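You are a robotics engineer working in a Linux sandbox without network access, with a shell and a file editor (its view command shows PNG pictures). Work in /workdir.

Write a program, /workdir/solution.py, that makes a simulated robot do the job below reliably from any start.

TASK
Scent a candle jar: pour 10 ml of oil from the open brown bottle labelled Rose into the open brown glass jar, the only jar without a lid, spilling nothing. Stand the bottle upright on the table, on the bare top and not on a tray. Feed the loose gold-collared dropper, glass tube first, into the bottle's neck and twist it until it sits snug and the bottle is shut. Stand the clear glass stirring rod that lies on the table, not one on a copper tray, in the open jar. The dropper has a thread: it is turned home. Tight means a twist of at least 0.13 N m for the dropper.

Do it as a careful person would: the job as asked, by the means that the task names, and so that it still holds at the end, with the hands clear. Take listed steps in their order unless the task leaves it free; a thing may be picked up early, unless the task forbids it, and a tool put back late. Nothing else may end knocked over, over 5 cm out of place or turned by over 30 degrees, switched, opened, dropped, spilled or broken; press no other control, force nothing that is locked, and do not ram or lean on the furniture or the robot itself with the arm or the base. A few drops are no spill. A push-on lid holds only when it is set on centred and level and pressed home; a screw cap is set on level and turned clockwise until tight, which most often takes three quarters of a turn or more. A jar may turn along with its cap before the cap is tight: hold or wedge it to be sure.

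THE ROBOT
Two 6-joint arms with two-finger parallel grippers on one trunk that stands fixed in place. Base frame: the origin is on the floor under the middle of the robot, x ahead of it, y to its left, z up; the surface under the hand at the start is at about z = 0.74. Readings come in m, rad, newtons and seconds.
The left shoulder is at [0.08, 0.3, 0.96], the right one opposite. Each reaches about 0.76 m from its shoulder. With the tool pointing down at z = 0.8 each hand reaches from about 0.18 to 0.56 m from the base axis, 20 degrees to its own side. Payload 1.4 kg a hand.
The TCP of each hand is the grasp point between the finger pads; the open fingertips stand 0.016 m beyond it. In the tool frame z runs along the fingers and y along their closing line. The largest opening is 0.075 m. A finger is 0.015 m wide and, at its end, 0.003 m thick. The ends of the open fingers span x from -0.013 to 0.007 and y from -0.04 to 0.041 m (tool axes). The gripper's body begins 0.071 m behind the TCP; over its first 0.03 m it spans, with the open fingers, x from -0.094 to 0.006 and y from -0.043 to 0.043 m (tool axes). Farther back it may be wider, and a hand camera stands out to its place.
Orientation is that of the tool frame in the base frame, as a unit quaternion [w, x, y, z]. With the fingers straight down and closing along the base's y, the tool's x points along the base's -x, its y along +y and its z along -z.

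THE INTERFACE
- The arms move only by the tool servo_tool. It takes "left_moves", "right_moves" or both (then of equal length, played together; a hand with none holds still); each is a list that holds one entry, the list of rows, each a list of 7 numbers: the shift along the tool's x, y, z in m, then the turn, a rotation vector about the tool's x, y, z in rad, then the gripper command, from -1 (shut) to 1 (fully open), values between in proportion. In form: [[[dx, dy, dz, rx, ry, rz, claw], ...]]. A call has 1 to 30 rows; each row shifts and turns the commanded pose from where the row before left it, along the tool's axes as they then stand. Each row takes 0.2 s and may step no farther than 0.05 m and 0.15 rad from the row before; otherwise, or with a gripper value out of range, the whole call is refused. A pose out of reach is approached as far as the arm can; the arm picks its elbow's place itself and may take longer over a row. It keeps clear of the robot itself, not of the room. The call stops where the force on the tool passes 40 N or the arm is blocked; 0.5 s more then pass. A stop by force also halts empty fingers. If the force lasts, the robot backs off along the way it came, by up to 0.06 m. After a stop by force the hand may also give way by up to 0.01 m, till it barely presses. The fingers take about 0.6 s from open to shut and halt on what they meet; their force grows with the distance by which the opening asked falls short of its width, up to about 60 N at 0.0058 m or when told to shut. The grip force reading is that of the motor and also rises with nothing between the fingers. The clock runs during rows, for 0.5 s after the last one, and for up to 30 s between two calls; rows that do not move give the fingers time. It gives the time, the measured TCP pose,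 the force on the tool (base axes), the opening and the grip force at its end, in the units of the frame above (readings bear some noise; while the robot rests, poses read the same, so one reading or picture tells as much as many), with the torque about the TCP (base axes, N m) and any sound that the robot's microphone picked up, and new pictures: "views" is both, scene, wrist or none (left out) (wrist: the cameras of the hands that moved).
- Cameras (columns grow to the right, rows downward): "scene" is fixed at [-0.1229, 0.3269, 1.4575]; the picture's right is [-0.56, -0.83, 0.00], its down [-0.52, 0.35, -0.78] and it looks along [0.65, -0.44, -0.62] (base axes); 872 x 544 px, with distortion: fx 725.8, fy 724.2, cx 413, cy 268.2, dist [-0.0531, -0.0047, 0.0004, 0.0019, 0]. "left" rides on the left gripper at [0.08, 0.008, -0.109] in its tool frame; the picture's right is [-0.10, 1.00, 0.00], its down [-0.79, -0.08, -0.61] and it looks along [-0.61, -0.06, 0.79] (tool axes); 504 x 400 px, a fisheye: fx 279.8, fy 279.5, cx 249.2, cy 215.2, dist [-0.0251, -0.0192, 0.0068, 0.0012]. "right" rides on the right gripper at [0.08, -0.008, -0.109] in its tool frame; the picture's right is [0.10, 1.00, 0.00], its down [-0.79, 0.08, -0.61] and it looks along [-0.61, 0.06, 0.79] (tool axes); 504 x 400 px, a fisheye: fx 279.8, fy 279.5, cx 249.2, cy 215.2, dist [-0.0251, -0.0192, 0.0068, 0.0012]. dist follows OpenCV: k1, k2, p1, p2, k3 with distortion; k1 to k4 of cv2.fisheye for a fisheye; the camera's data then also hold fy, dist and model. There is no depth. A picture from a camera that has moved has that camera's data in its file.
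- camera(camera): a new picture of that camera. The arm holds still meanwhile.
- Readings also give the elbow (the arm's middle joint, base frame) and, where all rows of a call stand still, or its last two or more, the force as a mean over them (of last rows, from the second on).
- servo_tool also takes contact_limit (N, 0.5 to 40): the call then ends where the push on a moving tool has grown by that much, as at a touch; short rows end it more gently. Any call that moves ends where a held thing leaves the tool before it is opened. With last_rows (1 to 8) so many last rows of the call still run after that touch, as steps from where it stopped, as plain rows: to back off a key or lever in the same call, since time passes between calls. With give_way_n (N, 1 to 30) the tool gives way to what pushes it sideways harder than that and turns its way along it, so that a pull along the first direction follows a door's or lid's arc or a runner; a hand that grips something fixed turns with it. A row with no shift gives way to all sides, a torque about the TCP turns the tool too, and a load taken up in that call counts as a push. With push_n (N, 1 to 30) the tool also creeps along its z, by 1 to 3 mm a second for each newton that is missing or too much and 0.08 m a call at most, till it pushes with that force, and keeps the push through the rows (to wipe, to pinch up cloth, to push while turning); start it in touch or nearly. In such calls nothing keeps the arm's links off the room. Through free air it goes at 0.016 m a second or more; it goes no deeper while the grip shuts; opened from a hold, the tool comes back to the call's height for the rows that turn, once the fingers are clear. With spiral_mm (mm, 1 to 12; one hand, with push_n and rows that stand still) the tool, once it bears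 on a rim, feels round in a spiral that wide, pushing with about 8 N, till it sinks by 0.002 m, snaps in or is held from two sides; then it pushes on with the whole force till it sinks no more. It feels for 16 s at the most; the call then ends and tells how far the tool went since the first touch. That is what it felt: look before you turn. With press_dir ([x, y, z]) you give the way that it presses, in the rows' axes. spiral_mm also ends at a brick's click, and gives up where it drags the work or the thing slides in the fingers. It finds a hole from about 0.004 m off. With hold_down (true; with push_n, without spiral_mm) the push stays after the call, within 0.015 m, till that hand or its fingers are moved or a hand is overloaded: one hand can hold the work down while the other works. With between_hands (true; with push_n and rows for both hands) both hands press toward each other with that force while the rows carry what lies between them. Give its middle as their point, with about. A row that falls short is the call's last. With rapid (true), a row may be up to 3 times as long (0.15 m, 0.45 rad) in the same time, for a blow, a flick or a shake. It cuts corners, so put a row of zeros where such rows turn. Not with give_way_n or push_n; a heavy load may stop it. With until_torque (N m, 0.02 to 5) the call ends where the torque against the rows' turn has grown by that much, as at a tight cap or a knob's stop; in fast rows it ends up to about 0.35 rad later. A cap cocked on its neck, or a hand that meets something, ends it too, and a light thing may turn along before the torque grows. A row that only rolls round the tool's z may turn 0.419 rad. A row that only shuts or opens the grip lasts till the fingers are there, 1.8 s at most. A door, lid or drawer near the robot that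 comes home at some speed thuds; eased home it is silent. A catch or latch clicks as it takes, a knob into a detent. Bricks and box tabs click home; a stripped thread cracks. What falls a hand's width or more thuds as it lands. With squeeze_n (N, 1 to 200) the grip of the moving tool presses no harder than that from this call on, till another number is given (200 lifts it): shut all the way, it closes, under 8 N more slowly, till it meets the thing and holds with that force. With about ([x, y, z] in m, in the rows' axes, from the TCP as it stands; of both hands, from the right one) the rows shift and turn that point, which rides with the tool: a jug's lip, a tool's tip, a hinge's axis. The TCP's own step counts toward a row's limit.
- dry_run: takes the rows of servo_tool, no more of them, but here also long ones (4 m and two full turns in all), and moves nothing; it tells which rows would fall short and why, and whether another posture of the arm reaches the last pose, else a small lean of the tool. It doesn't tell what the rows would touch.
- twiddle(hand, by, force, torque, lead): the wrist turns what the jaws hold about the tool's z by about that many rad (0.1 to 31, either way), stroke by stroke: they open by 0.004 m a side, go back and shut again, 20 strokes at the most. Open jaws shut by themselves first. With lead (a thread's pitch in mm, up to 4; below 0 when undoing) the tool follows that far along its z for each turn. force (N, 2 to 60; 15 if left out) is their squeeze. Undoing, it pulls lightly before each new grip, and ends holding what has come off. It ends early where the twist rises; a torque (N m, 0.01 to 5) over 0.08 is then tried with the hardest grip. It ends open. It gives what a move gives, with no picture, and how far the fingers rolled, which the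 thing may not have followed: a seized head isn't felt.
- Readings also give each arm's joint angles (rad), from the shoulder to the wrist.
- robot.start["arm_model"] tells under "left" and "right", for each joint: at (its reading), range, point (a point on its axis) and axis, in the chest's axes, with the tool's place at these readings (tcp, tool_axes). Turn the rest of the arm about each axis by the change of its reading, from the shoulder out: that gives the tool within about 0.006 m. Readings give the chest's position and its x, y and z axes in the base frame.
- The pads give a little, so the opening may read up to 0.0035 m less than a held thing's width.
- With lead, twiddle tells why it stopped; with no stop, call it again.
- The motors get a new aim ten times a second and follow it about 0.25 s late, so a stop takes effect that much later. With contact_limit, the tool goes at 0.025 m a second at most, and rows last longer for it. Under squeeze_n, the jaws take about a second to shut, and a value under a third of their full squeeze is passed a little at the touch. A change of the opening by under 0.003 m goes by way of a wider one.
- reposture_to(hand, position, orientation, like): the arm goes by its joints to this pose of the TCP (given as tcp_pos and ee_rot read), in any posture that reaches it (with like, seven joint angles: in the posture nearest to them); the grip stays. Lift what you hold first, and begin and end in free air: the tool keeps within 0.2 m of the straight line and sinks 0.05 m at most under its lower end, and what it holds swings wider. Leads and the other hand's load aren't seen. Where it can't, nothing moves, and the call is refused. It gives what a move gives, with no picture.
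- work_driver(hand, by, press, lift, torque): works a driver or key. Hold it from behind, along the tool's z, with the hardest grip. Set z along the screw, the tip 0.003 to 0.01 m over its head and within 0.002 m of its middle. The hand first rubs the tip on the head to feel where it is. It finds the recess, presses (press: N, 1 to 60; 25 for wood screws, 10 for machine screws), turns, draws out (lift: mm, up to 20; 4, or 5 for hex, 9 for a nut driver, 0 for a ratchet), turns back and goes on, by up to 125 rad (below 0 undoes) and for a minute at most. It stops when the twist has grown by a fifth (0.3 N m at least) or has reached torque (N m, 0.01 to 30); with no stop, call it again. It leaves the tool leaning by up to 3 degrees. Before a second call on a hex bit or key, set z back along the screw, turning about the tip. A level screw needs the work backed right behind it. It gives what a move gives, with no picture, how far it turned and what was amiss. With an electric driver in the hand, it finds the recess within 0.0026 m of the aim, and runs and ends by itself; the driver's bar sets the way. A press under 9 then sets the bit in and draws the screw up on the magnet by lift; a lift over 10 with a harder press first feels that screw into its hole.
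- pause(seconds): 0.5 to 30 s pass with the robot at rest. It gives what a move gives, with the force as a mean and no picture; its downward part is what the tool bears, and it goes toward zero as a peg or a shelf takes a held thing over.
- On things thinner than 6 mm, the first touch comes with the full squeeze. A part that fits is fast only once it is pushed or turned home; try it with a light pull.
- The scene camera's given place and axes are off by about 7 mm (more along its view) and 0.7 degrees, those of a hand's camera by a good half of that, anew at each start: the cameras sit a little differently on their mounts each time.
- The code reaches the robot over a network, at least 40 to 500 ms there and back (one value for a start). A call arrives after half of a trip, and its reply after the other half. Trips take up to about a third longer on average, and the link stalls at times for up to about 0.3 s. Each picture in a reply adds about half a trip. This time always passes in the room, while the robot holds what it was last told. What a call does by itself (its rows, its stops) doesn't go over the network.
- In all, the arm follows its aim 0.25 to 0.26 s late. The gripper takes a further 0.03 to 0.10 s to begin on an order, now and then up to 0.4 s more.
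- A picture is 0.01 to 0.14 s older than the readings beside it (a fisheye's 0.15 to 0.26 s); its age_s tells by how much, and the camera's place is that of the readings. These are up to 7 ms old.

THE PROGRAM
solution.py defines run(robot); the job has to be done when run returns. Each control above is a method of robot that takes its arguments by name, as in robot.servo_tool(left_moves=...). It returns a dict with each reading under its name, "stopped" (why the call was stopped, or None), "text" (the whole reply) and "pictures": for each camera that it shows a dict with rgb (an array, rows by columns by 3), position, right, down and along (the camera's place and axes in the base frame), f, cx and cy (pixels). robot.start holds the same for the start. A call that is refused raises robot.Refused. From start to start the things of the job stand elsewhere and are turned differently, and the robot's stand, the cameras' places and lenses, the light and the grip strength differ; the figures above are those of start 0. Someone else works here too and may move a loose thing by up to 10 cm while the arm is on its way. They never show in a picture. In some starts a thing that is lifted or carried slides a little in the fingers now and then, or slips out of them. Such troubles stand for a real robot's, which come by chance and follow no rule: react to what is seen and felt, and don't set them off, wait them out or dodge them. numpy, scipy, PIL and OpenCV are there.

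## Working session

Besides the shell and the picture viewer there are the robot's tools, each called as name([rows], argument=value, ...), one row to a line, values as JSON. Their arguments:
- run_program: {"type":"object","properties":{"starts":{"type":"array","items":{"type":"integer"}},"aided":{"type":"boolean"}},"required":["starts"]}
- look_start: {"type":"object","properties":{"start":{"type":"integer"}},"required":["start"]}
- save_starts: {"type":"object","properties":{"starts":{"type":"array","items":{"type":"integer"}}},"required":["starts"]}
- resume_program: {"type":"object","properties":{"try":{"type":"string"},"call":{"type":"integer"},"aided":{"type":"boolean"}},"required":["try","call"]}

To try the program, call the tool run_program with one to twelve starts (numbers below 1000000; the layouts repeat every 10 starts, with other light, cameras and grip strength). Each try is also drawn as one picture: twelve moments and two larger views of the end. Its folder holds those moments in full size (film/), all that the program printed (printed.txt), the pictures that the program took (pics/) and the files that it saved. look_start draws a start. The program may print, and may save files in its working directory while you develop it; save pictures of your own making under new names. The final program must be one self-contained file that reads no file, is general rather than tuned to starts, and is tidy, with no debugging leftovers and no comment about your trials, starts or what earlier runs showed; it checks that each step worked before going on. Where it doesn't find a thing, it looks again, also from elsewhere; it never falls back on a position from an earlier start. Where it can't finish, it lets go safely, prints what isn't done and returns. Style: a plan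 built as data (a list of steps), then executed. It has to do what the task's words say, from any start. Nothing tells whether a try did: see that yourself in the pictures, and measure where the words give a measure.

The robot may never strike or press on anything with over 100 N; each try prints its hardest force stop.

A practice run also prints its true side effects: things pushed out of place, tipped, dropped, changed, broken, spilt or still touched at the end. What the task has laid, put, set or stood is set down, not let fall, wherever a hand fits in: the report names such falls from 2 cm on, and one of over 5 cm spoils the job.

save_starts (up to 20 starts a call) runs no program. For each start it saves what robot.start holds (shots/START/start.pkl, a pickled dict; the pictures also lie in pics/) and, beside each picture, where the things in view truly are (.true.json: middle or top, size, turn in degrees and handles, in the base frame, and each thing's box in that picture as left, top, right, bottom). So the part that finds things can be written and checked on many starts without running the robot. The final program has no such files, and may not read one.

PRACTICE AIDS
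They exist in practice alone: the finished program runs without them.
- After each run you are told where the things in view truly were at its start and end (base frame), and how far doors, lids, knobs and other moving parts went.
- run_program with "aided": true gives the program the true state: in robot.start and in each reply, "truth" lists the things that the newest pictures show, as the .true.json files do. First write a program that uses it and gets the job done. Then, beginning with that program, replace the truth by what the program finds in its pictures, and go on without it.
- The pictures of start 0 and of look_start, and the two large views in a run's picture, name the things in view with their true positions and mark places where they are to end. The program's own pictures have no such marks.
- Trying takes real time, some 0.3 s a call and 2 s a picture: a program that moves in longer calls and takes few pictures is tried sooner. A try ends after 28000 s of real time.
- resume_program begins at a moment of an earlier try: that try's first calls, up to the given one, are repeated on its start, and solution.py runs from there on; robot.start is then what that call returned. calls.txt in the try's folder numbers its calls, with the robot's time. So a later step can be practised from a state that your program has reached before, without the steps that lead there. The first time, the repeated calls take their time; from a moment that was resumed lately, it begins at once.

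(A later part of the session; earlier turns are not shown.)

```bash
cd /workdir/dev; cat vision.py
```

```text
from motion import *  # DEV

FOOT = TABLE + 0.0015
TRAY_RIM = TABLE + 0.016
FARTHEST = 0.65
BORE = 0.0138
JAR_FLOOR = 0.005


def sample(image, pixels):
    """The image's values at the pixels; zero outside it."""
    flat = np.asarray(pixels, np.float32).reshape(-1, 2)
    rows = np.resize(flat, (len(flat) // 1024 + 1, 1024, 2))
    values = cv2.remap(image, rows, None, cv2.INTER_LINEAR)
    return values.reshape(-1, *image.shape[2:])[:len(flat)].reshape(*np.shape(pixels)[:-1], *image.shape[2:])


def cover(view, bodies, grow=0):
    """Marks the pixels that convex bodies, each given by its corners, take up."""
    mask = np.zeros(view.rgb.shape[:2], np.uint8)
    for corners in bodies:
        pixels = np.clip(view.project(corners), -2000, 2000)
        cv2.fillConvexPoly(mask, cv2.convexHull(np.round(pixels * 16).astype(np.int32)), 1, shift=4)
    return cv2.dilate(mask, np.ones((2 * grow + 1, 2 * grow + 1))) > 0


def hand_bodies(opening):
    """Convex pieces of the gripper in the tool frame, as its own camera sees them."""
    tip = [[0.005, 0, 0.016], [0.005, 0.0045, 0.016]]
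    waist = [[0.006, 0, -0.02], [0.006, 0.0145, -0.02]]
    root = [[0.006, 0.0255, -0.045], [0.006, 0.028, -0.062], [0.006, 0.02, -0.075], [0.006, 0, -0.075]]
    back = [[-0.055, 0, -0.06], [-0.013, 0, 0.008]]
    finger = [np.array(corners) + [0, opening / 2, 0] for corners in (tip + waist + back, waist + root + back)]
    body = [[0.006, y, z] for y in (-0.045, 0, 0.045) for z in (-0.0705, -0.11)]
    return [*finger, *(corners * [1, -1, 1] for corners in finger), np.array(body)]


def ramp(value, low, high):
    return np.clip((value - low) / (high - low), 0, 1)


def develop(view, opening=None):
    """Adds to a view which of its pixels see past the hand, and its colours as shares of the table's."""
    view.free = np.ones(view.rgb.shape[:2], bool)
    if view.side:
        pixels = np.dstack(np.indices(view.free.shape)[::-1])
        view.free = np.linalg.norm(pixels - view.centre, axis=-1) < 0.99 * view.focal[0]
        view.free &= ~cover(view, [apply(view.tool, body) for body in hand_bodies(opening)], 2)
        if view.pose[0, 3] < 0.2 and view.pose[2, 3] > TRUNK[3]:
            view.free &= view.on_level(pixels, TRUNK[3])[..., 0] > TRUNK[0] + TRUNK[2] + 0.005
    colours = view.rgb[::4, ::4][view.free[::4, ::4]].astype(np.float32)
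    light = colours[colours.sum(1) > np.percentile(colours.sum(1), 40)]
    view.colour = (view.rgb / np.median(light, axis=0)).astype(np.float32)
    return view


def gold(view):
    red, green, blue = cv2.GaussianBlur(view.colour, (0, 0), 1.2).transpose(2, 0, 1) + 0.02
    return ramp(green / blue, 1.25, 1.6) * ramp(red / green, 1.6, 1.45) * ramp(red / green, 1.05, 1.15) * ramp(green, 0.25, 0.35)


class Solid:
    """A body of revolution about its z axis; the profile lists (height, radius) from its foot up."""

    def __init__(self, profile):
        self.profile = np.array(profile, float)
        self.radius, self.height = self.profile[:, 1].max(), self.profile[-1, 0]

    def rings(self, pose, count=24):
        around = np.array([heading(angle) for angle in np.linspace(0, 2 * np.pi, count, endpoint=False)])
        return apply(pose, self.profile[:, None, 1:] * around + self.profile[:, None, :1] * UP)

    def mask(self, view, pose, grow=0):
        rings = self.rings(pose)
        steps = np.concatenate([np.linspace(low, high, 4) for low, high in zip(rings, rings[1:])])
        return cover(view, np.concatenate([steps[:-1], steps[1:]], 1), grow)

    def outline(self, view, pose, spacing=0.0015):
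        """Points of the silhouette in the solid's frame, their pixels, and the outward ways in the picture."""
        eye = apply(inverse(pose), view.pose[:3, 3])
        away, facing = np.hypot(*eye[:2]), bearing(eye)
        corners = np.vstack([self.profile[0] * [1, 0], self.profile, self.profile[-1] * [1, 0]])
        faces = unit(np.diff(corners, axis=0))
        lit = ((corners[1:, 1] * faces[:, 0] + (eye[2] - corners[1:, 0]) * faces[:, 1]) / (away * faces[:, 0] + 1e-9))
        lit = np.arccos(np.clip(lit, -1, 1))
        knots = np.c_[np.repeat(self.profile, 2, 0), np.repeat(lit, 2)[1:-1]]
        runs = []
        for start, end in zip(knots, knots[1:]):
            count = int(round(np.linalg.norm((end - start) * [1, 1, start[1]]) / spacing))
            runs += [start + np.outer([(i + 0.5) / count, (i + 0.51) / count], end - start) for i in range(count)]
        if not runs:
            return np.zeros((0, 3)), np.zeros((0, 2)), np.zeros((0, 2))
        height, radius, angle = np.concatenate([runs, np.array(runs)[:, ::-1] * [1, 1, -1]]).transpose(2, 0, 1)
        points = np.dstack([radius * np.cos(facing + angle), radius * np.sin(facing + angle), height])
        pixels, ahead = view.project(apply(pose, points)).transpose(1, 0, 2)
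        outward = unit(ahead - pixels)[:, ::-1] * [-1, 1]
        clear = (view.free & ~self.mask(view, pose)).astype(np.float32)
        keep = (sample(clear, pixels + 2.5 * outward) > 0.9) & (sample(view.free.astype(np.float32), pixels - 2 * outward) > 0.9)
        if view.pose[2, 3] < TABLE + 0.09 and pose[2, 2] > 0.9:
            keep &= apply(pose, points[:, 0])[:, 2] > TRAY_RIM
        return points[keep, 0], pixels[keep], outward[keep]

    def balls(self, pose):
        heights = np.linspace(self.profile[0, 0] + 0.004, self.height - 0.004, 10)
        return np.c_[apply(pose, heights[:, None] * UP), np.interp(heights, *self.profile.T)]


JAR = Solid([(0, 0.033), (0.004, 0.036), (0.069, 0.036), (0.073, 0.0335), (0.0855, 0.0335)])
BOTTLE = Solid([(0, 0.015), (0.002, 0.0165), (0.0615, 0.0165), (0.0665, 0.0138), (0.0697, 0.009), (0.0715, 0.0097),
                (0.074, 0.0094), (0.0747, 0.0082), (0.0895, 0.0082)])
COLLAR = Solid([(-0.0093, 0.0103), (0.0085, 0.0103), (0.0093, 0.0095)])
TUBE = Solid([(-0.0735, 0.0012), (-0.06, 0.0033), (-0.014, 0.0033)])
DROPPER = Solid([*TUBE.profile, (-0.0094, 0.0033), *COLLAR.profile, (0.012, 0.0056), (0.028, 0.0056), (0.0315, 0.003)])
ROD = Solid([(-0.062, 0.002), (-0.059, 0.004), (0.059, 0.004), (0.062, 0.002)])


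def darkness(view):
    red, green, blue = cv2.GaussianBlur(view.colour, (0, 0), 1.2).transpose(2, 0, 1) + 0.02
    return ramp(red + green, 0.85, 0.45) * (0.4 + 0.6 * ramp(2 * red / (green + blue), 1.05, 1.25))


def grid(middle, reach, pitch):
    xs, ys = (np.arange(centre - span, centre + span, pitch) for centre, span in zip(middle[:2], np.broadcast_to(reach, 2)))
    return np.stack(np.meshgrid(xs, ys, middle[2], indexing="ij"), -1).reshape(-1, 3)


def find_standing(solid, views, middle, reach, taken):
    """The likeliest poses of a standing dark solid, each with a score from 0 to 1."""
    spots, heights = grid(middle, reach, 0.005), np.linspace(0.1, 0.92, 8) * solid.height
    radii = np.interp(heights, *solid.profile.T)
    inner = np.vstack([np.c_[heights, share * radii] for share in (-0.65, 0, 0.65)])
    outer = np.vstack([np.c_[heights, sign * (radii + 0.005)] for sign in (-1, 1)])
    sums, counts = np.zeros((2, len(spots))), np.zeros((2, len(spots)))
    for view in views:
        free = np.logical_and.reduce([view.free] + [~other.mask(view, pose, 2) for other, pose in taken])
        layers = np.dstack([darkness(view) * free, free]).astype(np.float32)
        sight = spots - view.pose[:3, 3]
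        across, weight = unit(cross(UP, sight)), np.minimum(1, 0.3 / np.linalg.norm(sight, axis=1))
        for k, marks in enumerate((inner, outer)):
            points = spots[:, None] + marks[:, :1] * UP + marks[:, 1:] * across[:, None]
            if k:
                past = spots + (solid.height + 0.004) * UP + (solid.profile[-1, 1] + 0.004) * cross(across, UP)
                points = np.concatenate([points, np.repeat(past[:, None], 4, 1)], 1)
            dark, seen = sample(layers, view.project(points)).mean(1).T
            sums[k] += weight * dark
            counts[k] += weight * seen
    score = (sums[0] / (counts[0] + 1e-3) - sums[1] / (counts[1] + 1e-3)) * ramp(counts.min(0), 0, 0.5 * len(views) ** 0.5)
    for _ in range(6):
        best = spots[score.argmax()]
        yield frame(None, best), float(score.max())
        score[np.linalg.norm(spots - best, axis=1) < 0.009] = 0


def dark_edge(view):
    return view.colour.mean(-1)


def fit(parts, views, pose, spread, reaches=(8, 5, 3, 3)):
    """Moves a body onto the edges of its parts, each a solid and a picture that is lower inside it than outside.

    Gives the pose and the share of the outline that lies on edges."""
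    spread, change, agreed = np.asarray(spread), np.zeros(6), 0.0
    layers = [(solid, view, cv2.GaussianBlur(layer(view), (0, 0), 0.7)) for solid, layer in parts for view in views]

    def placed(change):
        return frame(turn(change[:3] * spread[:3]) @ pose[:3, :3], pose[:3, 3] + change[3:] * spread[3:])

    def misses(change):
        return np.concatenate([np.sum((view.project(apply(placed(change), points)) - edges) * outward, 1)
                               for view, points, edges, outward in marks])

    for reach in reaches:
        marks, total, offsets = [], 0, np.arange(-reach - 1, reach + 1.01, 0.25)
        for solid, view, layer in layers:
            points, pixels, outward = solid.outline(view, placed(change))
            if len(points):
                values = sample(layer, pixels[:, None] + offsets[:, None] * outward[:, None])
                rise = values[:, 8:] - values[:, :-8]
                best = (rise * np.exp(-0.5 * (offsets[4:-4] / reach) ** 2)).argmax(1)
                good = (rise.max(1) > 0.03) & (best > 0) & (best < rise.shape[1] - 1)
                marks.append((view, points[good], (pixels + offsets[4 + best, None] * outward)[good], outward[good]))
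                total += len(points)
        if total < 15:
            return pose, 0.0
        for _ in range(3):
            weight = 0.7 / np.sqrt(1 + (misses(change) / (0.25 * reach)) ** 2)
            change = least_squares(lambda change: np.r_[misses(change) * weight, change], change, max_nfev=3).x
        agreed = np.sum(abs(misses(change)) < 1.2) / total
    return placed(change), float(agreed)


STANDING = [0.1 * DEG, 0.1 * DEG, 0, 0.01, 0.01, 0.001]
NEARBY = [0, 0, 0, 0.002, 0.002, 0.002]
HELD = [3 * DEG] * 3 + [0.004] * 3
LYING = [4 * DEG, 4 * DEG, 10 * DEG, 0.01, 0.01, 0.001]


def along(point, axis):
    """A pose at the point whose z runs along the axis."""
    x = unit(cross(UP if abs(unit(axis)[2]) < 0.9 else [0, 1, 0], axis))
    return frame(np.column_stack([x, cross(unit(axis), x), unit(axis)]), point)


def blueness(view):
    red, green, blue = view.colour.transpose(2, 0, 1)
    return blue - (red + green) / 2


def tube_edge(view):
    """The yellowish tube shows less blue than a light ground, and lighter than a dark one."""
    light = view.colour.mean(-1)
    ground = cv2.morphologyEx(light, cv2.MORPH_OPEN, np.ones((1, 21)))
    return view.colour[..., 2] + 2 * blueness(view) - 3 * (light - ground) * ramp(ground, 0.35, 0.25)


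def pooled(views, layer, points):
    """A layer's mean over the views that see each point, and how many do."""
    seen = sum(sample(np.dstack([layer(view) * view.free, view.free]).astype(np.float32), view.project(points)) for view in views)
    return seen[..., 0] / (seen[..., 1] + 1e-3), seen[..., 1]


def find_dropper(solid, views, middle, reach, taken):
    """The lying dropper's likeliest pose, by its gold collar and the yellowish tube, with a score from 0 to 1."""
    spots = grid(middle, reach, 0.004)
    patch = 0.005 * np.array([heading(angle) for angle in np.arange(0, 360, 45) * DEG])
    golden = pooled(views, gold, spots[:, None] + patch)[0].mean(1) - pooled(views, gold, spots[:, None] + 4.5 * patch)[0].mean(1)
    ways = np.array([heading(angle) for angle in np.arange(0, 360, 2) * DEG])
    steps, best = np.arange(0.016, 0.062, 0.003)[:, None], (np.eye(4), 0.0)
    for _ in range(5):
        near = np.linalg.norm(spots - spots[golden.argmax()], axis=1) < 0.025
        strength = golden.max()
        if strength < 0.15:
            break
        centre = spots[near & (golden > 0.7 * strength)].mean(0)
        golden[near] = 0
        lines = np.array([centre + steps * ways[:, None] + side * cross(UP, ways)[:, None] for side in (0, -0.007, 0.007)])
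        values, seen = pooled(views, lambda view: cv2.GaussianBlur(tube_edge(view), (0, 0), 1), lines)
        seen = seen.min(0) > 0.5
        tube = (ramp(values[1:].min(0) - values[0], 0, 0.2) * seen).sum(1) / np.maximum(seen.sum(1), 10)
        if min(1, 2 * strength) * tube.max() > best[1]:
            best = along(centre, -ways[tube.argmax()]), float(min(1, 2 * strength) * tube.max())
    yield best


def find_rod(solid, views, middle, reach, taken):
    """The lying rod's likeliest poses, by two faint edges with the same calm ground on both sides, with scores from 0 to 1."""
    size = int(2000 * reach)
    points = np.dstack([*((np.indices((size, size))[::-1] - size / 2) / 1000), np.zeros((size, size))]) + middle
    maps, weights = np.zeros((size, size, 6), np.float32), np.zeros((size, size, 1), np.float32)
    for view in views:
        colour = cv2.GaussianBlur(view.colour, (0, 0), 0.6) + 0.05
        free = np.logical_and.reduce([view.free] + [~other.mask(view, pose, 3) for other, pose in taken])
        flat = sample(np.dstack([np.log(colour.mean(-1)), free, np.log(colour.min(-1))]).astype(np.float32), view.project(points))
        distance = np.linalg.norm(points - view.pose[:3, 3], axis=-1)
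        weight = (cv2.erode(flat[..., 1], np.ones((7, 7))) * ramp(distance, 0.42, 0.22) * (points[..., 0] < FARTHEST))[..., None]
        light = cv2.GaussianBlur(flat[..., 0], (0, 0), 1)
        slope = np.dstack(np.gradient(light)[::-1])
        ground = cv2.morphologyEx(cv2.morphologyEx(light, cv2.MORPH_OPEN, np.ones((6, 6))), cv2.MORPH_CLOSE, np.ones((17, 17)))
        harsh = np.maximum(ramp(ground - light, 0.17, 0.3), ramp(light, -0.5, -0.8))
        edges = slope / np.maximum(np.linalg.norm(slope, axis=-1, keepdims=True), 0.012)
        maps += weight * np.dstack([edges, harsh, light - flat[..., 2], *np.gradient(flat[..., 2])[::-1]])
        weights += weight
    maps, found = maps / np.maximum(weights, 0.3), []
    harsh = cv2.dilate(maps[..., 2], np.ones((7, 7)))
    harsh -= 0.15 * ramp(weights[..., 0], 0.3, 0)
    busy = cv2.blur(ramp(np.linalg.norm(maps[..., :2], axis=-1), 0.5, 1), (7, 7))
    unlikely = (0.15 * ramp(maps[..., 3], 0.08, 0.2) + 0.4 * ramp(points[..., 0], FARTHEST - 0.1, FARTHEST)).astype(np.float32)
    for degrees in np.arange(0, 180, 1.5):
        warp, way = cv2.getRotationMatrix2D((size / 2, size / 2), degrees, 1), heading(degrees * DEG)
        over = cross(UP, way)[:2].astype(np.float32)
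        layers = np.dstack([maps[..., :2] @ over, maps[..., 4:] @ over, harsh, busy, unlikely])
        rise, change, dark, stir, doubt = cv2.split(cv2.blur(cv2.warpAffine(layers, warp, (size, size)), (119, 1)))
        score = np.minimum(np.roll(rise, -4, 0), -np.roll(rise, 4, 0)) - dark - 0.4 * (np.roll(stir, 13, 0) + np.roll(stir, -13, 0))
        score -= 0.5 * ramp(abs(25 * cv2.blur(change, (1, 25))), 0.08, 0.25)
        _, rank, _, cell = cv2.minMaxLoc(score - doubt)
        offset = (cv2.invertAffineTransform(warp) @ [*cell, 1] - size / 2) / 1000
        found.append((rank, along(np.r_[offset, 0] + middle, way), float(score[cell[::-1]])))
    yield max(found, key=lambda guess: guess[0])[1:]
    if globals().get("ALL"): yield from [(g[1], g[0]) for g in sorted(found, key=lambda guess: -guess[0])]  # DEV


def rod_edge(view):
    return 2 * cv2.morphologyEx(cv2.GaussianBlur(view.colour.mean(-1), (0, 0), 0.6), cv2.MORPH_OPEN, np.ones((5, 5)))


Kind = namedtuple("Kind", "solid parts search rest spread least sure width")
KINDS = {
    "jar": Kind(JAR, [(JAR, dark_edge)], find_standing, FOOT, STANDING, 0.4, 0.5, 0.072),
    "bottle": Kind(BOTTLE, [(BOTTLE, dark_edge)], find_standing, FOOT, STANDING, 0.3, 0.35, 0.031),
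    "dropper": Kind(DROPPER, [(COLLAR, blueness), (TUBE, tube_edge)], find_dropper, TABLE + 0.0103, LYING, 0.3, 0.4, 0.0195),
    "rod": Kind(ROD, [(ROD, rod_edge)], find_rod, TABLE + 0.004, LYING, 0.2, 0.3, 0.0065),
}


def bare_room(views, points, known):
    """For a square grid of points on the table, how far each is from anything but bare top and the known posts."""
    def marked(view):
        colour = cv2.GaussianBlur(view.colour, (0, 0), 1.5)
        light = colour.mean(-1)
        rough = cv2.morphologyEx(np.log(light + 0.05), cv2.MORPH_GRADIENT, np.ones((3, 3)))
        return (np.ptp(colour, axis=-1) > 0.2 * light) | (light < 0.5) | (rough > 0.12)

    share, seen = pooled(views, marked, points)
    bare = (share < 0.5) & (seen > 0.5)
    for x, y, radius, _ in known:
        bare |= np.hypot(points[..., 0] - x, points[..., 1] - y) < 2 * radius + 0.004
    return np.linalg.norm(points[0, 1] - points[0, 0]) * cv2.distanceTransform(bare.astype(np.uint8), cv2.DIST_L2, 5)


def label_bearing(views, pose):
    """Which way the standing bottle's white label faces."""
    ways = np.array([heading(angle) for angle in np.arange(0, 360, 10) * DEG])
    points = pose[:3, 3] + BOTTLE.radius * ways + np.linspace(0.022, 0.04, 7)[:, None, None] * UP
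    votes = np.zeros(len(ways))
    for view in views:
        white = sample(((ramp(view.colour.mean(-1), 0.25, 0.5) - 0.4) * view.free).astype(np.float32), view.project(points))
        votes += white.mean(0) * ramp(ways @ unit(view.pose[:3, 3] - pose[:3, 3]), 0.15, 0.4)
    return 10 * DEG * ((ways @ ways.T > np.cos(75 * DEG)) @ votes).argmax()


def collar_height(view, bottle):
    """How high above the bottle's foot the middle of the gold collar is; None where none shows."""
    heights, toward = np.arange(0.06, 0.125, 0.0005), bearing(view.pose[:3, 3] - bottle[:3, 3])
    around = COLLAR.radius * np.array([heading(toward + angle * DEG) for angle in range(-50, 51, 10)])
    golden = sample(gold(view), view.project(bottle[:3, 3] + around[:, None] + heights[:, None] * UP)).mean(0)
    golden = np.convolve(ramp(golden, 0.1, 0.4), np.hanning(45) ** 0.5, "same")
    return float(heights[golden.argmax()]) if golden.max() > 12 else None


def oil_level(view, bottle, low, high):
    """The height in the upright bottle below which it is greyer than above; None where no such edge shows."""
    heights, away = np.arange(low, high, 0.0002), bearing(bottle[:3, 3] - view.pose[:3, 3])
    rim = BORE * np.array([heading(away + angle * DEG) for angle in range(-56, 57, 2)])
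    points = rim + apply(bottle, heights[:, None, None, None] * UP) + np.linspace(-0.002, 0.002, 8)[:, None, None] * UP
    red, green, blue = np.sqrt(view.colour).transpose(2, 0, 1)
    clear = cv2.erode((cv2.blur(view.colour[..., 2], (3, 3)) < 0.3).astype(np.uint8), np.ones((5, 5)))
    layers = np.dstack([green + 0.4 * blue - 0.65 * red, clear])
    grey, clear = sample(layers, view.project(points)).transpose(3, 0, 1, 2)
    steps, clear = grey[:, :4].mean(1) - grey[:, 4:].mean(1), clear.min(1)
    edges = (steps * clear).sum(1) / np.maximum(clear.sum(1), 15)
    log("level", 1000 * heights[edges.argmax()], edges.max())  # LOG
    return float(heights[edges.argmax()]) if edges.max() > 0.02 else None


def rod_in_jar(views, jar):
    """How much lighter than the dark glass beside it the likeliest rod that leans in the jar is, in all views."""
    ways = np.array([heading(angle) for angle in np.arange(0, 360, 6) * DEG])
    feet = grid(JAR_FLOOR * UP, 0.029, 0.004)
    feet = feet[np.linalg.norm(feet[:, :2], axis=1) < 0.03][:, None, None]
    tops = (0.028 * ways + JAR.height * UP)[:, None]
    points, contrasts = jar[:3, 3] + feet + np.linspace(0.25, 0.95, 15)[:, None] * (tops - feet), []
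    for view in views:
        light = cv2.GaussianBlur(np.sqrt(view.colour.mean(-1)), (0, 0), 1) * view.free
        beside = 0.0065 * unit(cross(tops - feet, points - view.pose[:3, 3]))
        middle, *sides = (sample(light, view.project(points + side * beside)) for side in (0, -1, 1))
        contrasts.append(np.clip(middle - np.maximum(*sides), -0.03, 0.05).mean(-1))
    return float(np.mean(contrasts, 0).max())
```

```bash
cd /workdir/dev; cat sv.py; OMP_NUM_THREADS=1 python3 sv.py 046_30:46,47,48,49,50,51:rod
```

```text
"""sv.py RUN:k[:name] ...  -> crops of shots with outlines"""
from vt import *
C={}; ims=[]
size=int(os.environ.get('S',330))
for a in sys.argv[1:]:
    r,ks,*nm=a.split(':'); r=glob.glob(f'/workdir/runs/{r.replace("_","_start")}')[0]
    if r not in C: C[r]=load(r+'/shots.pkl',space=globals())
    for k in ks.split(','):
        tag,v,t,e=C[r][int(k)]; develop(v,e['width'])
        if not nm: ims.append(lab(v.rgb[::-1,::-1],k)); continue
        n=nm[0].rstrip('!'); p=e['poses'][n]
        for h in e['hold'].values():
            if h[0]==n: p=h[2]@h[1]
        if nm[0][-1]=='!': v.free[:]=False
        ims.append(lab(crop(v,[(KINDS[n].solid,p)],size),k))
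sheet(ims,int(os.environ.get('C',min(len(ims),5))))
```

View /tmp/m0.png

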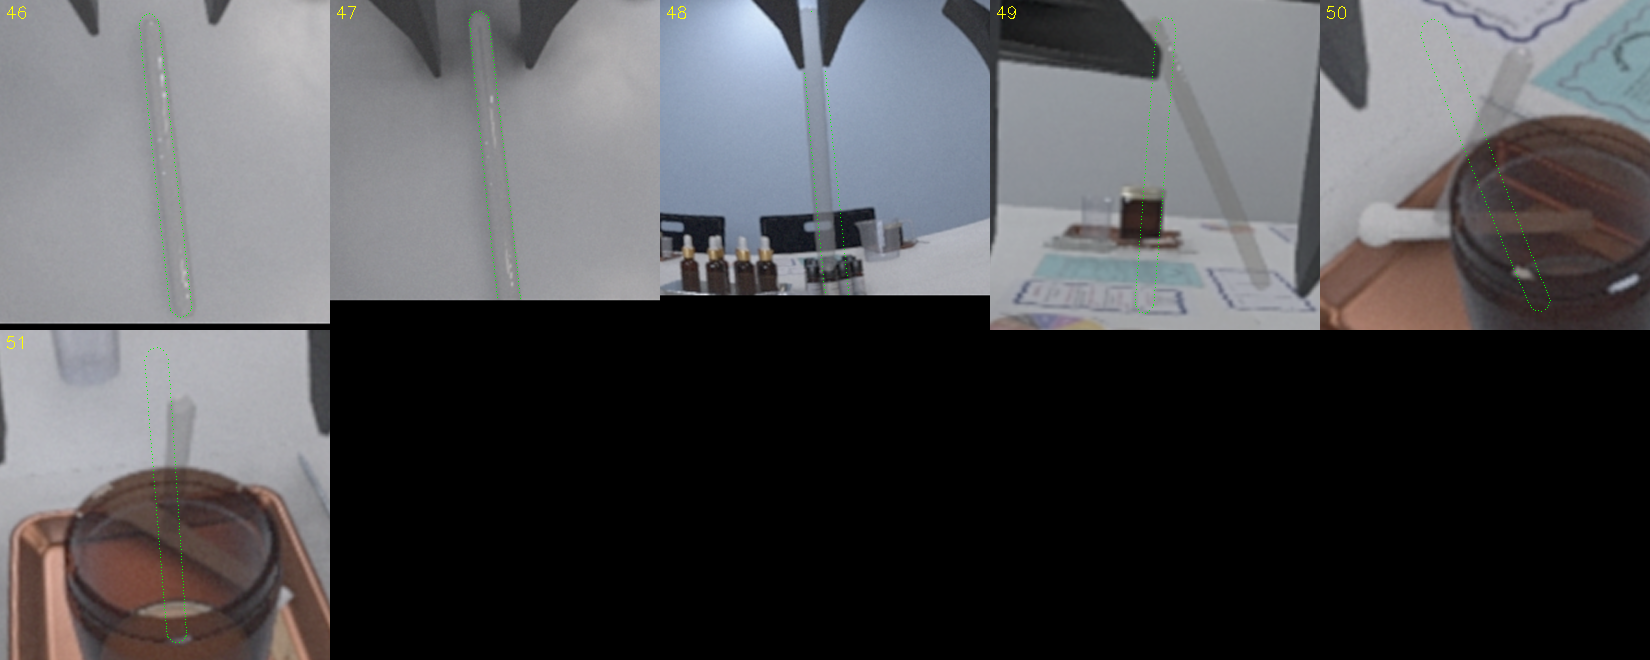

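View /workdir/runs/046_start30/film.png

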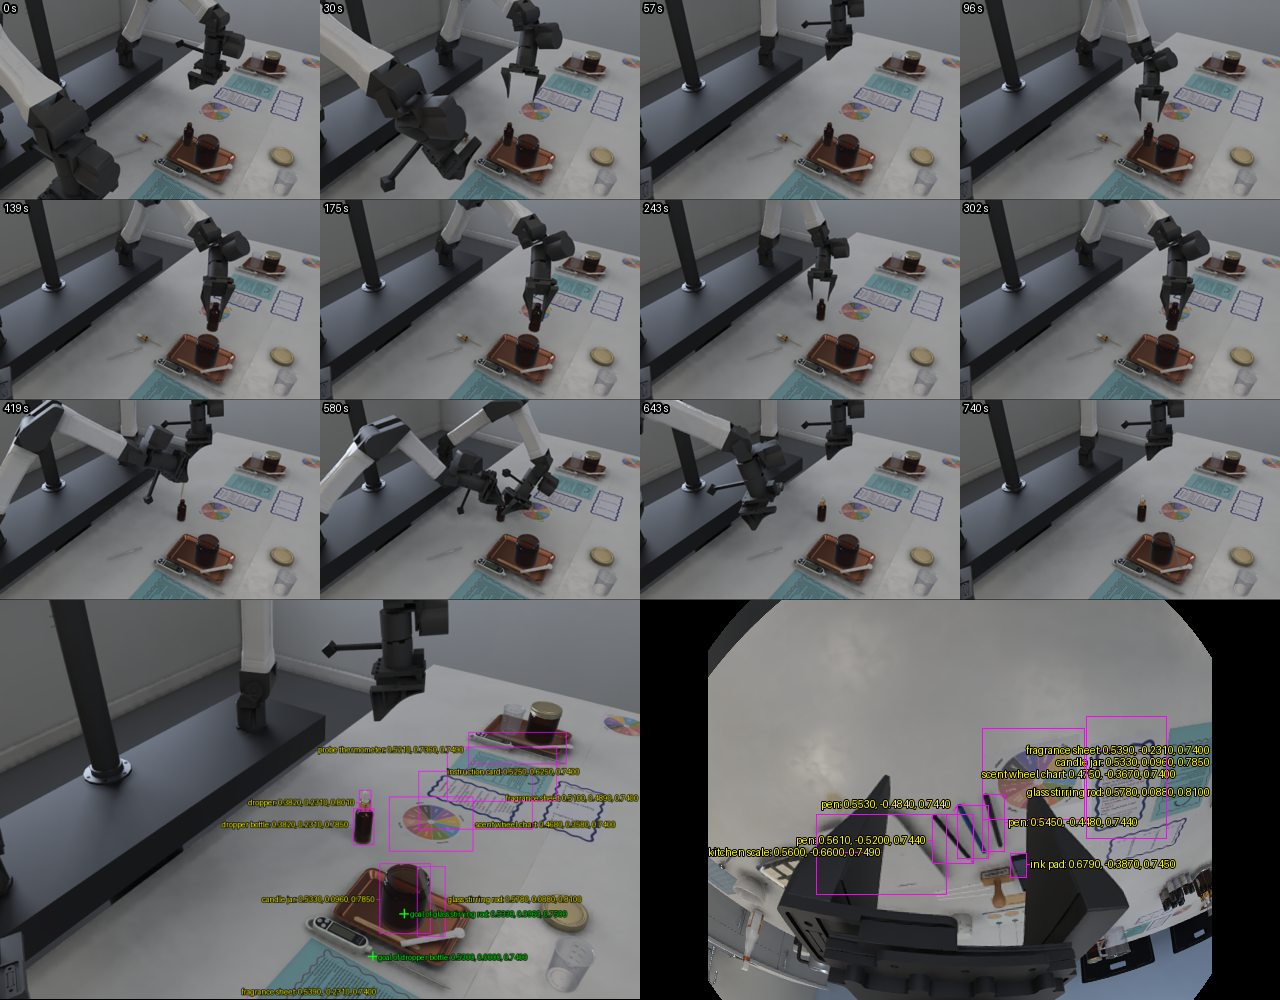

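```bash
cd /workdir/dev; cat jt.py vt.py x.py; cat motion.py
```

```text
from vt import *
import job as _j, vision as _v, motion as _m
from job import *
for m in (_j,_v,_m): m.log=lambda *a:None; m.mark=lambda *a,**k:None
def ck(run,name): return load(f'/workdir/runs/{run.replace("_","_start")}/{name}.ck',space=globals())[1]
def shots(run): return load(f'/workdir/runs/{run.replace("_","_start")}/shots.pkl',space=globals())
from offline import *
from vision import *
import time
def crop(v,items,size=330,zoom=None,flip=True):
    px=np.vstack([v.project(s.rings(p)).reshape(-1,2) for s,p in items]); c=(px.min(0)+px.max(0))/2; z=zoom or size/(np.ptp(px,axis=0).max()+16)
    s=-z if (v.side and flip) else z; M=np.array([[s,0,size/2-s*c[0]],[0,s,size/2-s*c[1]]])
    im=cv2.warpAffine((255*(v.rgb/255)**0.7).astype(np.uint8),M,(size,size),flags=cv2.INTER_CUBIC)
    for so,p in items:
        for q in so.outline(v,p)[1]@M[:,:2].T+M[:,2]: cv2.circle(im,tuple(np.round(q).astype(int).tolist()),0,(0,255,0),1 if size<400 else 2)
    return im
def unroll(v,pose,h0,h1,r,ppm=8,gamma=0.7,solid=None):
    a=pose[:3,2]; s=unit(cross(pose[:3,3]-v.pose[:3,3],a)); H=np.arange(h1,h0,-0.001/ppm); X=np.arange(-r,r,0.001/ppm)
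    P=pose[:3,3]+H[:,None,None]*a+X[None,:,None]*s
    im=cv2.remap((255*(v.rgb/255)**gamma).astype(np.uint8),v.project(P).astype(np.float32),None,cv2.INTER_CUBIC)
    for h in range(int(np.ceil(h0*200))*5,int(h1*1000),5):
        y=int((h1*1000-h)*ppm); cv2.line(im,(0,y),(8,y),(255,255,0))
        if h%10==0: cv2.putText(im,str(h),(10,y+4),0,0.4,(255,255,0))
    for x in range(-40,41,5): cv2.line(im,(int((r*1000+x)*ppm),0),(int((r*1000+x)*ppm),8),(255,255,0))
    if solid is not None:
        pts,px,_=solid.outline(v,pose); n=cross(a,s); rays=v.rays(px); Q=v.pose[:3,3]+rays*(((pose[:3,3]-v.pose[:3,3])@n)/(rays@n))[:,None]-pose[:3,3]
        for q in Q: cv2.circle(im,(int((q@s+r)*1000*ppm),int((h1-q@a)*1000*ppm)),1,(0,255,0),-1)
    return im
def axis_pose(p,a):
    a=unit(a); x=unit(cross(a,[0.1,0.2,1.0] if abs(a[2])<0.7 else [0,1.0,0])); return frame(np.column_stack([x,cross(a,x),a]),p)
ROBOT = []
MOVES = []
def fmt(a):
    if isinstance(a, Arm): return a.side
    if isinstance(a, np.ndarray): return np.array2string(a[:3, 2:].T if a.shape == (4, 4) else a, precision=1 if np.max(abs(a)) > 1.5 else 3).replace("\n", "")
    if isinstance(a, (tuple, list)): return "(" + " ".join(map(fmt, a)) + ")"
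    return "%.4g" % a if isinstance(a, (float, np.floating)) else str(a)
def log(*a):
    print(f"[{ROBOT[-1].n if ROBOT else 0}/{len(SHOTS) - 1}]", *map(fmt, a), file=LOG, flush=True)
def keep(J, v):
    import copy
    v = copy.copy(v); v.colour = v.free = None
    SHOTS.append(["", v, dict(J.rig.robot.truth), {"width": J.rig.arms[v.side].width, "poses": dict(J.poses), "hold": {s: (a.holds, a.hold, a.pose()) for s, a in J.rig.arms.items()}}])
def true_gap(J):
    t = J.rig.robot.truth
    if "dropper" not in t: return []
    d, b = t["dropper"], t["dropper bottle"]
    return "TRUE", 1000 * (np.array(d["centre"]) - b["centre"]) + [0, 0, 66], d.get("tilt"), d.get("yaw"), "B", b.get("tilt"), b.get("yaw")
def mark(tag, **extra):
    SHOTS[-1][0] = tag; SHOTS[-1][3].update(extra)
_pinit = Proxy.__init__
def _pinit2(self, *a): _pinit(self, *a); ROBOT.append(self)
Proxy.__init__ = _pinit2
def trace(self, r):
    MOVES.append({s: (a.aim, a.joints, a.force, a.torque, a.width, a.opening, r[s + "_gripper_force"], r["time_s"], ROBOT[-1].n, a.pose()) for s, a in self.arms.items()})
_run = run
def run(robot):
  global LOG
  LOG = open("log.txt", "w")
  try: main(robot)
  except Exception as e:
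    import traceback; traceback.print_exc(file=LOG); print('EXC', repr(e))
  finally:
    dump(SHOTS, "shots.pkl"); dump(MOVES, "moves.pkl"); LOG.close()
import time
def restore(robot, run, ck, call, shot):
    J = resume(robot, f"/workdir/runs/{run}/{ck}.ck"); n0 = J.rig.robot.n; J.rig.robot.n = call
    for m in load(f"/workdir/runs/{run}/moves.pkl"):
        for s, a in J.rig.arms.items():
            x = m[s]
            if n0 < x[8] <= call:
                a.play = np.clip(a.play - (x[1] - a.joints), -Chain.BACKLASH, Chain.BACKLASH); a.aim, a.joints, a.width, a.opening = x[0], x[1], x[4], x[5]
    e = load(f"/workdir/runs/{run}/shots.pkl")[shot][3]
    for n, p in e["poses"].items():
        if not J.holder(n): J.note(n, p)
    for s, h in e["hold"].items():
        if h[0]: J.carry(J.rig.arms[s], h[0], h[1])
    return J
def pulses(J, way, tilts, dwell=2):
    rig, arm = J.rig, J.left
    def swing(angles, lead=np.eye(4)): rig.glide(arm, *[J.tipped(*way, t) @ lead for t in angles], step=0.02, swing=0.12)
    for t in np.array(tilts) * DEG:
        dry = 78 * DEG
        swing(np.linspace(0, dry, 16)); p = J.regard(arm)
        up = np.linspace(dry, t, 7)[1:]
        log("peak", t / DEG, np.arccos(p[2, 2]) / DEG, rig.robot.truth.get("dropper bottle", {}).get("tilt"))
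        swing([*up, *[t] * (dwell - 1), *up[::-1], *np.linspace(dry, 0, 14)], inverse(arm.pose()) @ arm.aimed_pose())
        swing([0]); rig.settle(arm, J.tipped(*way, 0), 0.002); log("gauge", "%.2f" % J.gauge()[1])
from survey import *  # DEV

WIDE = 0.075
TRUNK = (-9.83, 0.0, 10.0, 0.865)


class Trouble(Exception):
    """A step has not worked."""


def blend(start, end, share):
    rot = start[:3, :3] @ turn(share * turn_vec(start[:3, :3].T @ end[:3, :3]))
    return frame(rot, start[:3, 3] + share * (end[:3, 3] - start[:3, 3]))


def apart(first, second):
    """Distance and angle between two poses."""
    return np.linalg.norm(first[:3, 3] - second[:3, 3]), np.linalg.norm(turn_vec(first[:3, :3].T @ second[:3, :3]))


def line(start, end, step=0.015, swing=0.08):
    distance, angle = apart(start, end)
    count = max(1, int(np.ceil(max(distance / step, angle / swing))))
    return [blend(start, end, (i + 1) / count) for i in range(count)]


def turned(pose, point, vec):
    rot = turn(vec)
    return frame(rot, point - rot @ point) @ pose


def eased(path):
    """The postures after the path's first, spaced so that it begins and ends gently."""
    count = len(path) - 1
    speeds = np.minimum(np.minimum(np.arange(1, count + 3), np.arange(count + 2, 0, -1)), 3)
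    marks = np.cumsum(speeds) / speeds.sum() * count
    return np.transpose([np.interp(marks, np.arange(count + 1), joint) for joint in np.transpose(path)])


def hand_balls(opening):
    """Balls (x, y, z, radius) in the tool frame that cover the gripper and its camera."""
    finger = np.array([[1, 2, 11.5, 5], [0, 4, 2, 6.5], [-9, 3, 1, 6], [-2, 6, -12, 9], [-18, 5, -12, 8], [-4, 10, -30, 12],
                       [-30, 9, -32, 12], [-7, 14, -55, 17], [-35, 14, -54, 17], [-61, 14, -58, 16], [-87, 5, -63, 13],
                       [-87, 21, -63, 13]]) + [0, 500 * opening, 0, 0]
    body = [[x, y, -79, 16] for x in (-8, -44, -81) for y in (-30, 0, 30)]
    rest = [[-44, 0, -108, 33], [-44, 0, -140, 33], [-44, 0, -175, 36], [5, 0, -117, 12], [30, 0, -117, 12],
            [55, 0, -117, 12], [85, 0, -117, 19]]
    return np.vstack([finger, finger * [1, -1, 1, 1], body, rest]) / 1000


class Arm:
    def __init__(self, side, start):
        self.side, self.sign = side, 1 if side == "left" else -1
        self.chain = Chain(start["arm_model"][side], frame(np.array(start["chest axes"]).T, start["chest position"]))
        self.joints, self.play = self.chain.rest, np.zeros(6)
        self.opening, self.holds, self.hold, self.burden = WIDE, None, None, np.zeros((0, 4))
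        self.read(start)
        self.aim = self.joints

    def read(self, reply):
        def get(name):
            return np.array(reply[f"{self.side}_{name}"])

        self.reading = frame(Rotation.from_quat(np.roll(get("ee_rot"), -1)).as_matrix(), get("tcp_pos"))
        self.width, self.force, self.torque = float(get("grip_width")), get("contact_force"), get("wrist_torque")
        self.angles = get("joint angles")
        coarse = self.angles[self.chain.live]
        joints = self.chain.solve(self.reading, coarse, self.chain.reported)
        joints = coarse if joints is None else joints
        self.play = np.clip(self.play - (joints - self.joints), -Chain.BACKLASH, Chain.BACKLASH)
        self.joints = joints

    def pose(self):
        return self.chain.actual(self.joints, self.play)[0]

    def aimed_pose(self):
        return self.chain.actual(self.aim)[0]

    def reach(self, pose):
        """The posture for a pose that is farthest from the joints' ends, or None."""
        found = [self.chain.solve(pose, self.chain.rest)]
        if self.chain.margin(found[0]) < 0:
            found.append(self.chain.solve(pose, self.joints))
        best = max(found, key=self.chain.margin)
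        return best if self.chain.margin(best) > 0.01 else None

    def follow(self, poses, joints=None):
        """Postures along a row of poses, or None."""
        path = [self.aim if joints is None else joints]
        for pose in poses:
            path.append(self.chain.solve(pose, path[-1]))
            if self.chain.margin(path[-1]) < 0:
                return None
        return path[1:]

    def balls(self, joints, opening=None, laden=True):
        tool, points, _ = self.chain.actual(joints)
        hand = hand_balls(max(self.opening, self.width) if opening is None else opening)
        hand = np.vstack([hand, self.burden]) if laden else hand
        links = np.vstack([np.linspace(points[1], points[2], 4), np.linspace(points[2], points[3], 5)[1:], points[4]])
        return np.vstack([np.c_[apply(tool, hand[:, :3]), hand[:, 3]], np.c_[links, np.full(len(links), 0.04)]])

    def claw(self):
        return float(np.clip(2 * self.opening / WIDE - 1, -1, 1))

    def row(self, joints):
        step = inverse(self.chain.reported(self.aim)[0]) @ self.chain.reported(joints)[0]
        self.aim = joints
        return [float(v) for v in (*step[:3, 3], *turn_vec(step[:3, :3]), self.claw())]


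def gap(first, second):
    """The least room between two sets of balls."""
    return float((np.linalg.norm(first[:, None, :3] - second[:, :3], axis=-1) - first[:, 3:] - second[:, 3]).min())


def room(balls, posts, floor=TABLE):
    """The least room between balls and the table or upright cylinders (x, y, radius, top) on it."""
    least = (balls[:, 2] - balls[:, 3]).min() - floor
    for x, y, radius, top in posts:
        beside, above = np.hypot(balls[:, 0] - x, balls[:, 1] - y) - radius, balls[:, 2] - top
        least = min(least, (np.hypot(np.maximum(beside, 0), np.maximum(above, 0)) - balls[:, 3]).min())
    return float(least)


class Rig:
    """The robot, moved in true coordinates."""

    def __init__(self, robot):
        self.robot, self.poses, self.posts, self.resting = robot, {}, {}, True
        self.arms = {side: Arm(side, robot.start) for side in SIDES}
        mounts = {side: inverse(arm.reading) @ View(robot.start["pictures"][side]).pose for side, arm in self.arms.items()}
        self.survey = Survey({side: arm.chain for side, arm in self.arms.items()}, mounts)

    def other(self, arm):
        return self.arms["right" if arm.side == "left" else "left"]

    def send(self, control, **arguments):
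        try:
            reply = getattr(self.robot, control)(**arguments)
        except self.robot.Refused as refusal:
            return {"stopped": str(refusal)}
        self.resting = control == "pause"
        for arm in self.arms.values():
            arm.read(reply)
        trace(self, reply)  # LOG
        return reply

    def call(self, control, **arguments):
        """Uses a control. Where that shifts an arm's aim by itself, the aim is set anew to where the arm is."""
        stopped, feeling = self.send(control, **arguments)["stopped"], "spiral_mm" in arguments
        moved = [arm for arm in self.arms.values() if f"{arm.side}_moves" in arguments]
        astray = any(np.greater(apart(arm.pose(), arm.aimed_pose()), [0.03, 0.2]).any() for arm in moved)
        for arm in moved if stopped or astray or feeling else ():
            if feeling and not stopped:
                self.end_push(arm, arguments["press_dir"])
            self.set_aim(arm, arm.joints)
        for arm in self.arms.values():
            if arm.holds and arm.width < 0.003:
                raise Trouble(f"the {self.unload(arm)} has slipped out of the fingers")
        if (stopped or astray) and not feeling:
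            raise Trouble(f"a move has ended early ({stopped or 'the arm fell short'})")

    def set_aim(self, arm, joints):
        """Gives the aim outright, where rows give only steps from the last one."""
        arm.aim, pose = joints, arm.chain.reported(joints)[0]
        orientation = np.roll(Rotation.from_matrix(pose[:3, :3]).as_quat(), 1)
        self.send("reposture_to", hand=arm.side, position=pose[:3, 3].tolist(), orientation=orientation.tolist(), like=arm.angles.tolist())

    def undo_drift(self, arm):
        """In free air, takes out the error that many rows have added up in the aim."""
        if np.max(abs(arm.joints - arm.aim)) > 0.028:
            self.set_aim(arm, arm.aim)

    def end_push(self, arm, way):
        """A push stays on after its call; a move along it that stops at once, as at a touch, takes it off."""
        row = [*(0.002 * part for part in way), 0.0, 0.0, 0.0, arm.claw()]
        self.send("servo_tool", **{f"{arm.side}_moves": [[row] * 6]}, contact_limit=0.5)

    def unload(self, arm):
        name, self.poses[arm.holds] = arm.holds, arm.pose() @ arm.hold
        arm.holds, arm.burden = None, np.zeros((0, 4))
        return name

    def view(self, picture, camera):
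        arm = self.arms.get(camera)
        return self.survey.view(picture, camera, arm.joints, arm.play) if arm else self.survey.view(picture)

    def look(self, camera):
        """A picture taken once the arms have stopped swinging."""
        if not self.resting:
            self.call("pause", seconds=0.6)
        return self.view(self.robot.camera(camera=camera)["pictures"][camera], camera)

    def play(self, paths, **options):
        """Runs the arms together through their rows of postures, which are of one length."""
        fine = {arm: [arm.aim] for arm in paths}
        for postures in zip(*paths.values()):
            spans = [apart(arm.chain.reported(fine[arm][-1])[0], arm.chain.reported(end)[0]) for arm, end in zip(paths, postures)]
            parts = max(1, int(np.ceil(np.max(np.array(spans) / [0.04, 0.13]))))
            for arm, end in zip(paths, postures):
                fine[arm] += list(np.linspace(fine[arm][-1], end, parts + 1)[1:])
        fine = {arm: eased(path) for arm, path in fine.items()}
        for i in range(0, max(map(len, fine.values())), 30):
            rows = {f"{arm.side}_moves": [[arm.row(joints) for joints in path[i:i + 30]]] for arm, path in fine.items()}
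            self.call("servo_tool", **rows, **options)

    def glide(self, arm, *goals, step=0.015, swing=0.08):
        """Moves the tool along straight lines through the goals."""
        starts = [arm.aimed_pose(), *goals]
        path = arm.follow([pose for start, end in zip(starts, goals) for pose in line(start, end, step, swing)])
        if path is None:
            raise Trouble(f"the {arm.side} hand cannot reach along its way")
        self.play({arm: path})

    def settle(self, arm, goal, within=0.001, tries=4):
        """Takes out what the soft joints have left of the way to the goal."""
        for _ in range(tries):
            points = np.vstack([np.zeros(3), arm.burden[:, :3]])
            wanted = arm.chain.solve(goal, arm.joints)
            if wanted is None or np.linalg.norm(apply(goal, points) - apply(arm.pose(), points), axis=1).max() < within:
                break
            aim = arm.aim + 0.8 * (wanted - arm.joints - arm.play)
            self.play({arm: [np.clip(np.clip(aim, wanted - 0.04, wanted + 0.04), arm.chain.low, arm.chain.high)]})

    def creep(self, arm, goal, within=0.001):
        """Goes slowly to a near goal, keeping the lead that the aim has over the tool."""
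        self.glide(arm, goal @ inverse(arm.pose()) @ arm.aimed_pose(), step=0.004, swing=0.04)
        self.settle(arm, goal, within)

    def grip(self, arm, opening, **options):
        arm.opening = opening
        self.play({arm: [arm.aim]}, **options)
        return arm.width

    def clearance(self, arm, joints, opening=None, laden=True, ignore=(), floor=TABLE):
        balls, other = arm.balls(joints, opening, laden), self.other(arm)
        posts = [post for name, posts in self.posts.items() if name not in ignore for post in posts]
        least = room(balls, [TRUNK, *posts], floor)
        return least if other.side in ignore else min(least, gap(balls, other.balls(other.joints)) - 0.01)

    def route(self, arm, goal):
        """Postures that lead clear of everything to the goal posture, or None."""
        def raised(joints, height):
            pose = arm.chain.actual(joints)[0]
            for lift in (height, height / 2):
                found = arm.chain.solve(shifted(pose, lift * UP), joints)
                if found is not None:
                    return np.clip(found, arm.chain.low + 0.02, arm.chain.high - 0.02)
            return joints

        need = min(0.025, self.clearance(arm, arm.aim) - 0.002, self.clearance(arm, goal) - 0.002)
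        detours = [[], [raised((arm.aim + goal) / 2, 0.06)]] + [[raised(arm.aim, h), raised(goal, h)] for h in (0.06, 0.12, 0.2)]
        detours += [[raised(arm.aim, h), raised(arm.chain.rest, 0.1), raised(goal, h)] for h in (0.0, 0.1)]
        for detour in detours:
            stops, path = [arm.aim, *detour, goal], []
            for start, end in zip(stops, stops[1:]):
                path += list(np.linspace(start, end, 2 + int(np.max(abs(end - start) / [0.06, 0.08, 0.1, 0.1, 0.1, 0.11])))[1:])
            if all(self.clearance(arm, joints) > need for joints in path):
                return path
        return None

    def travel(self, arm, goal):
        """Goes to a pose or a posture by any clear way."""
        joints = arm.reach(goal) if np.ndim(goal) == 2 else goal
        path = None if joints is None else self.route(arm, joints)
        if path is None:
            raise Trouble(f"the {arm.side} hand finds no clear way")
        self.play({arm: path})
        self.undo_drift(arm)
```

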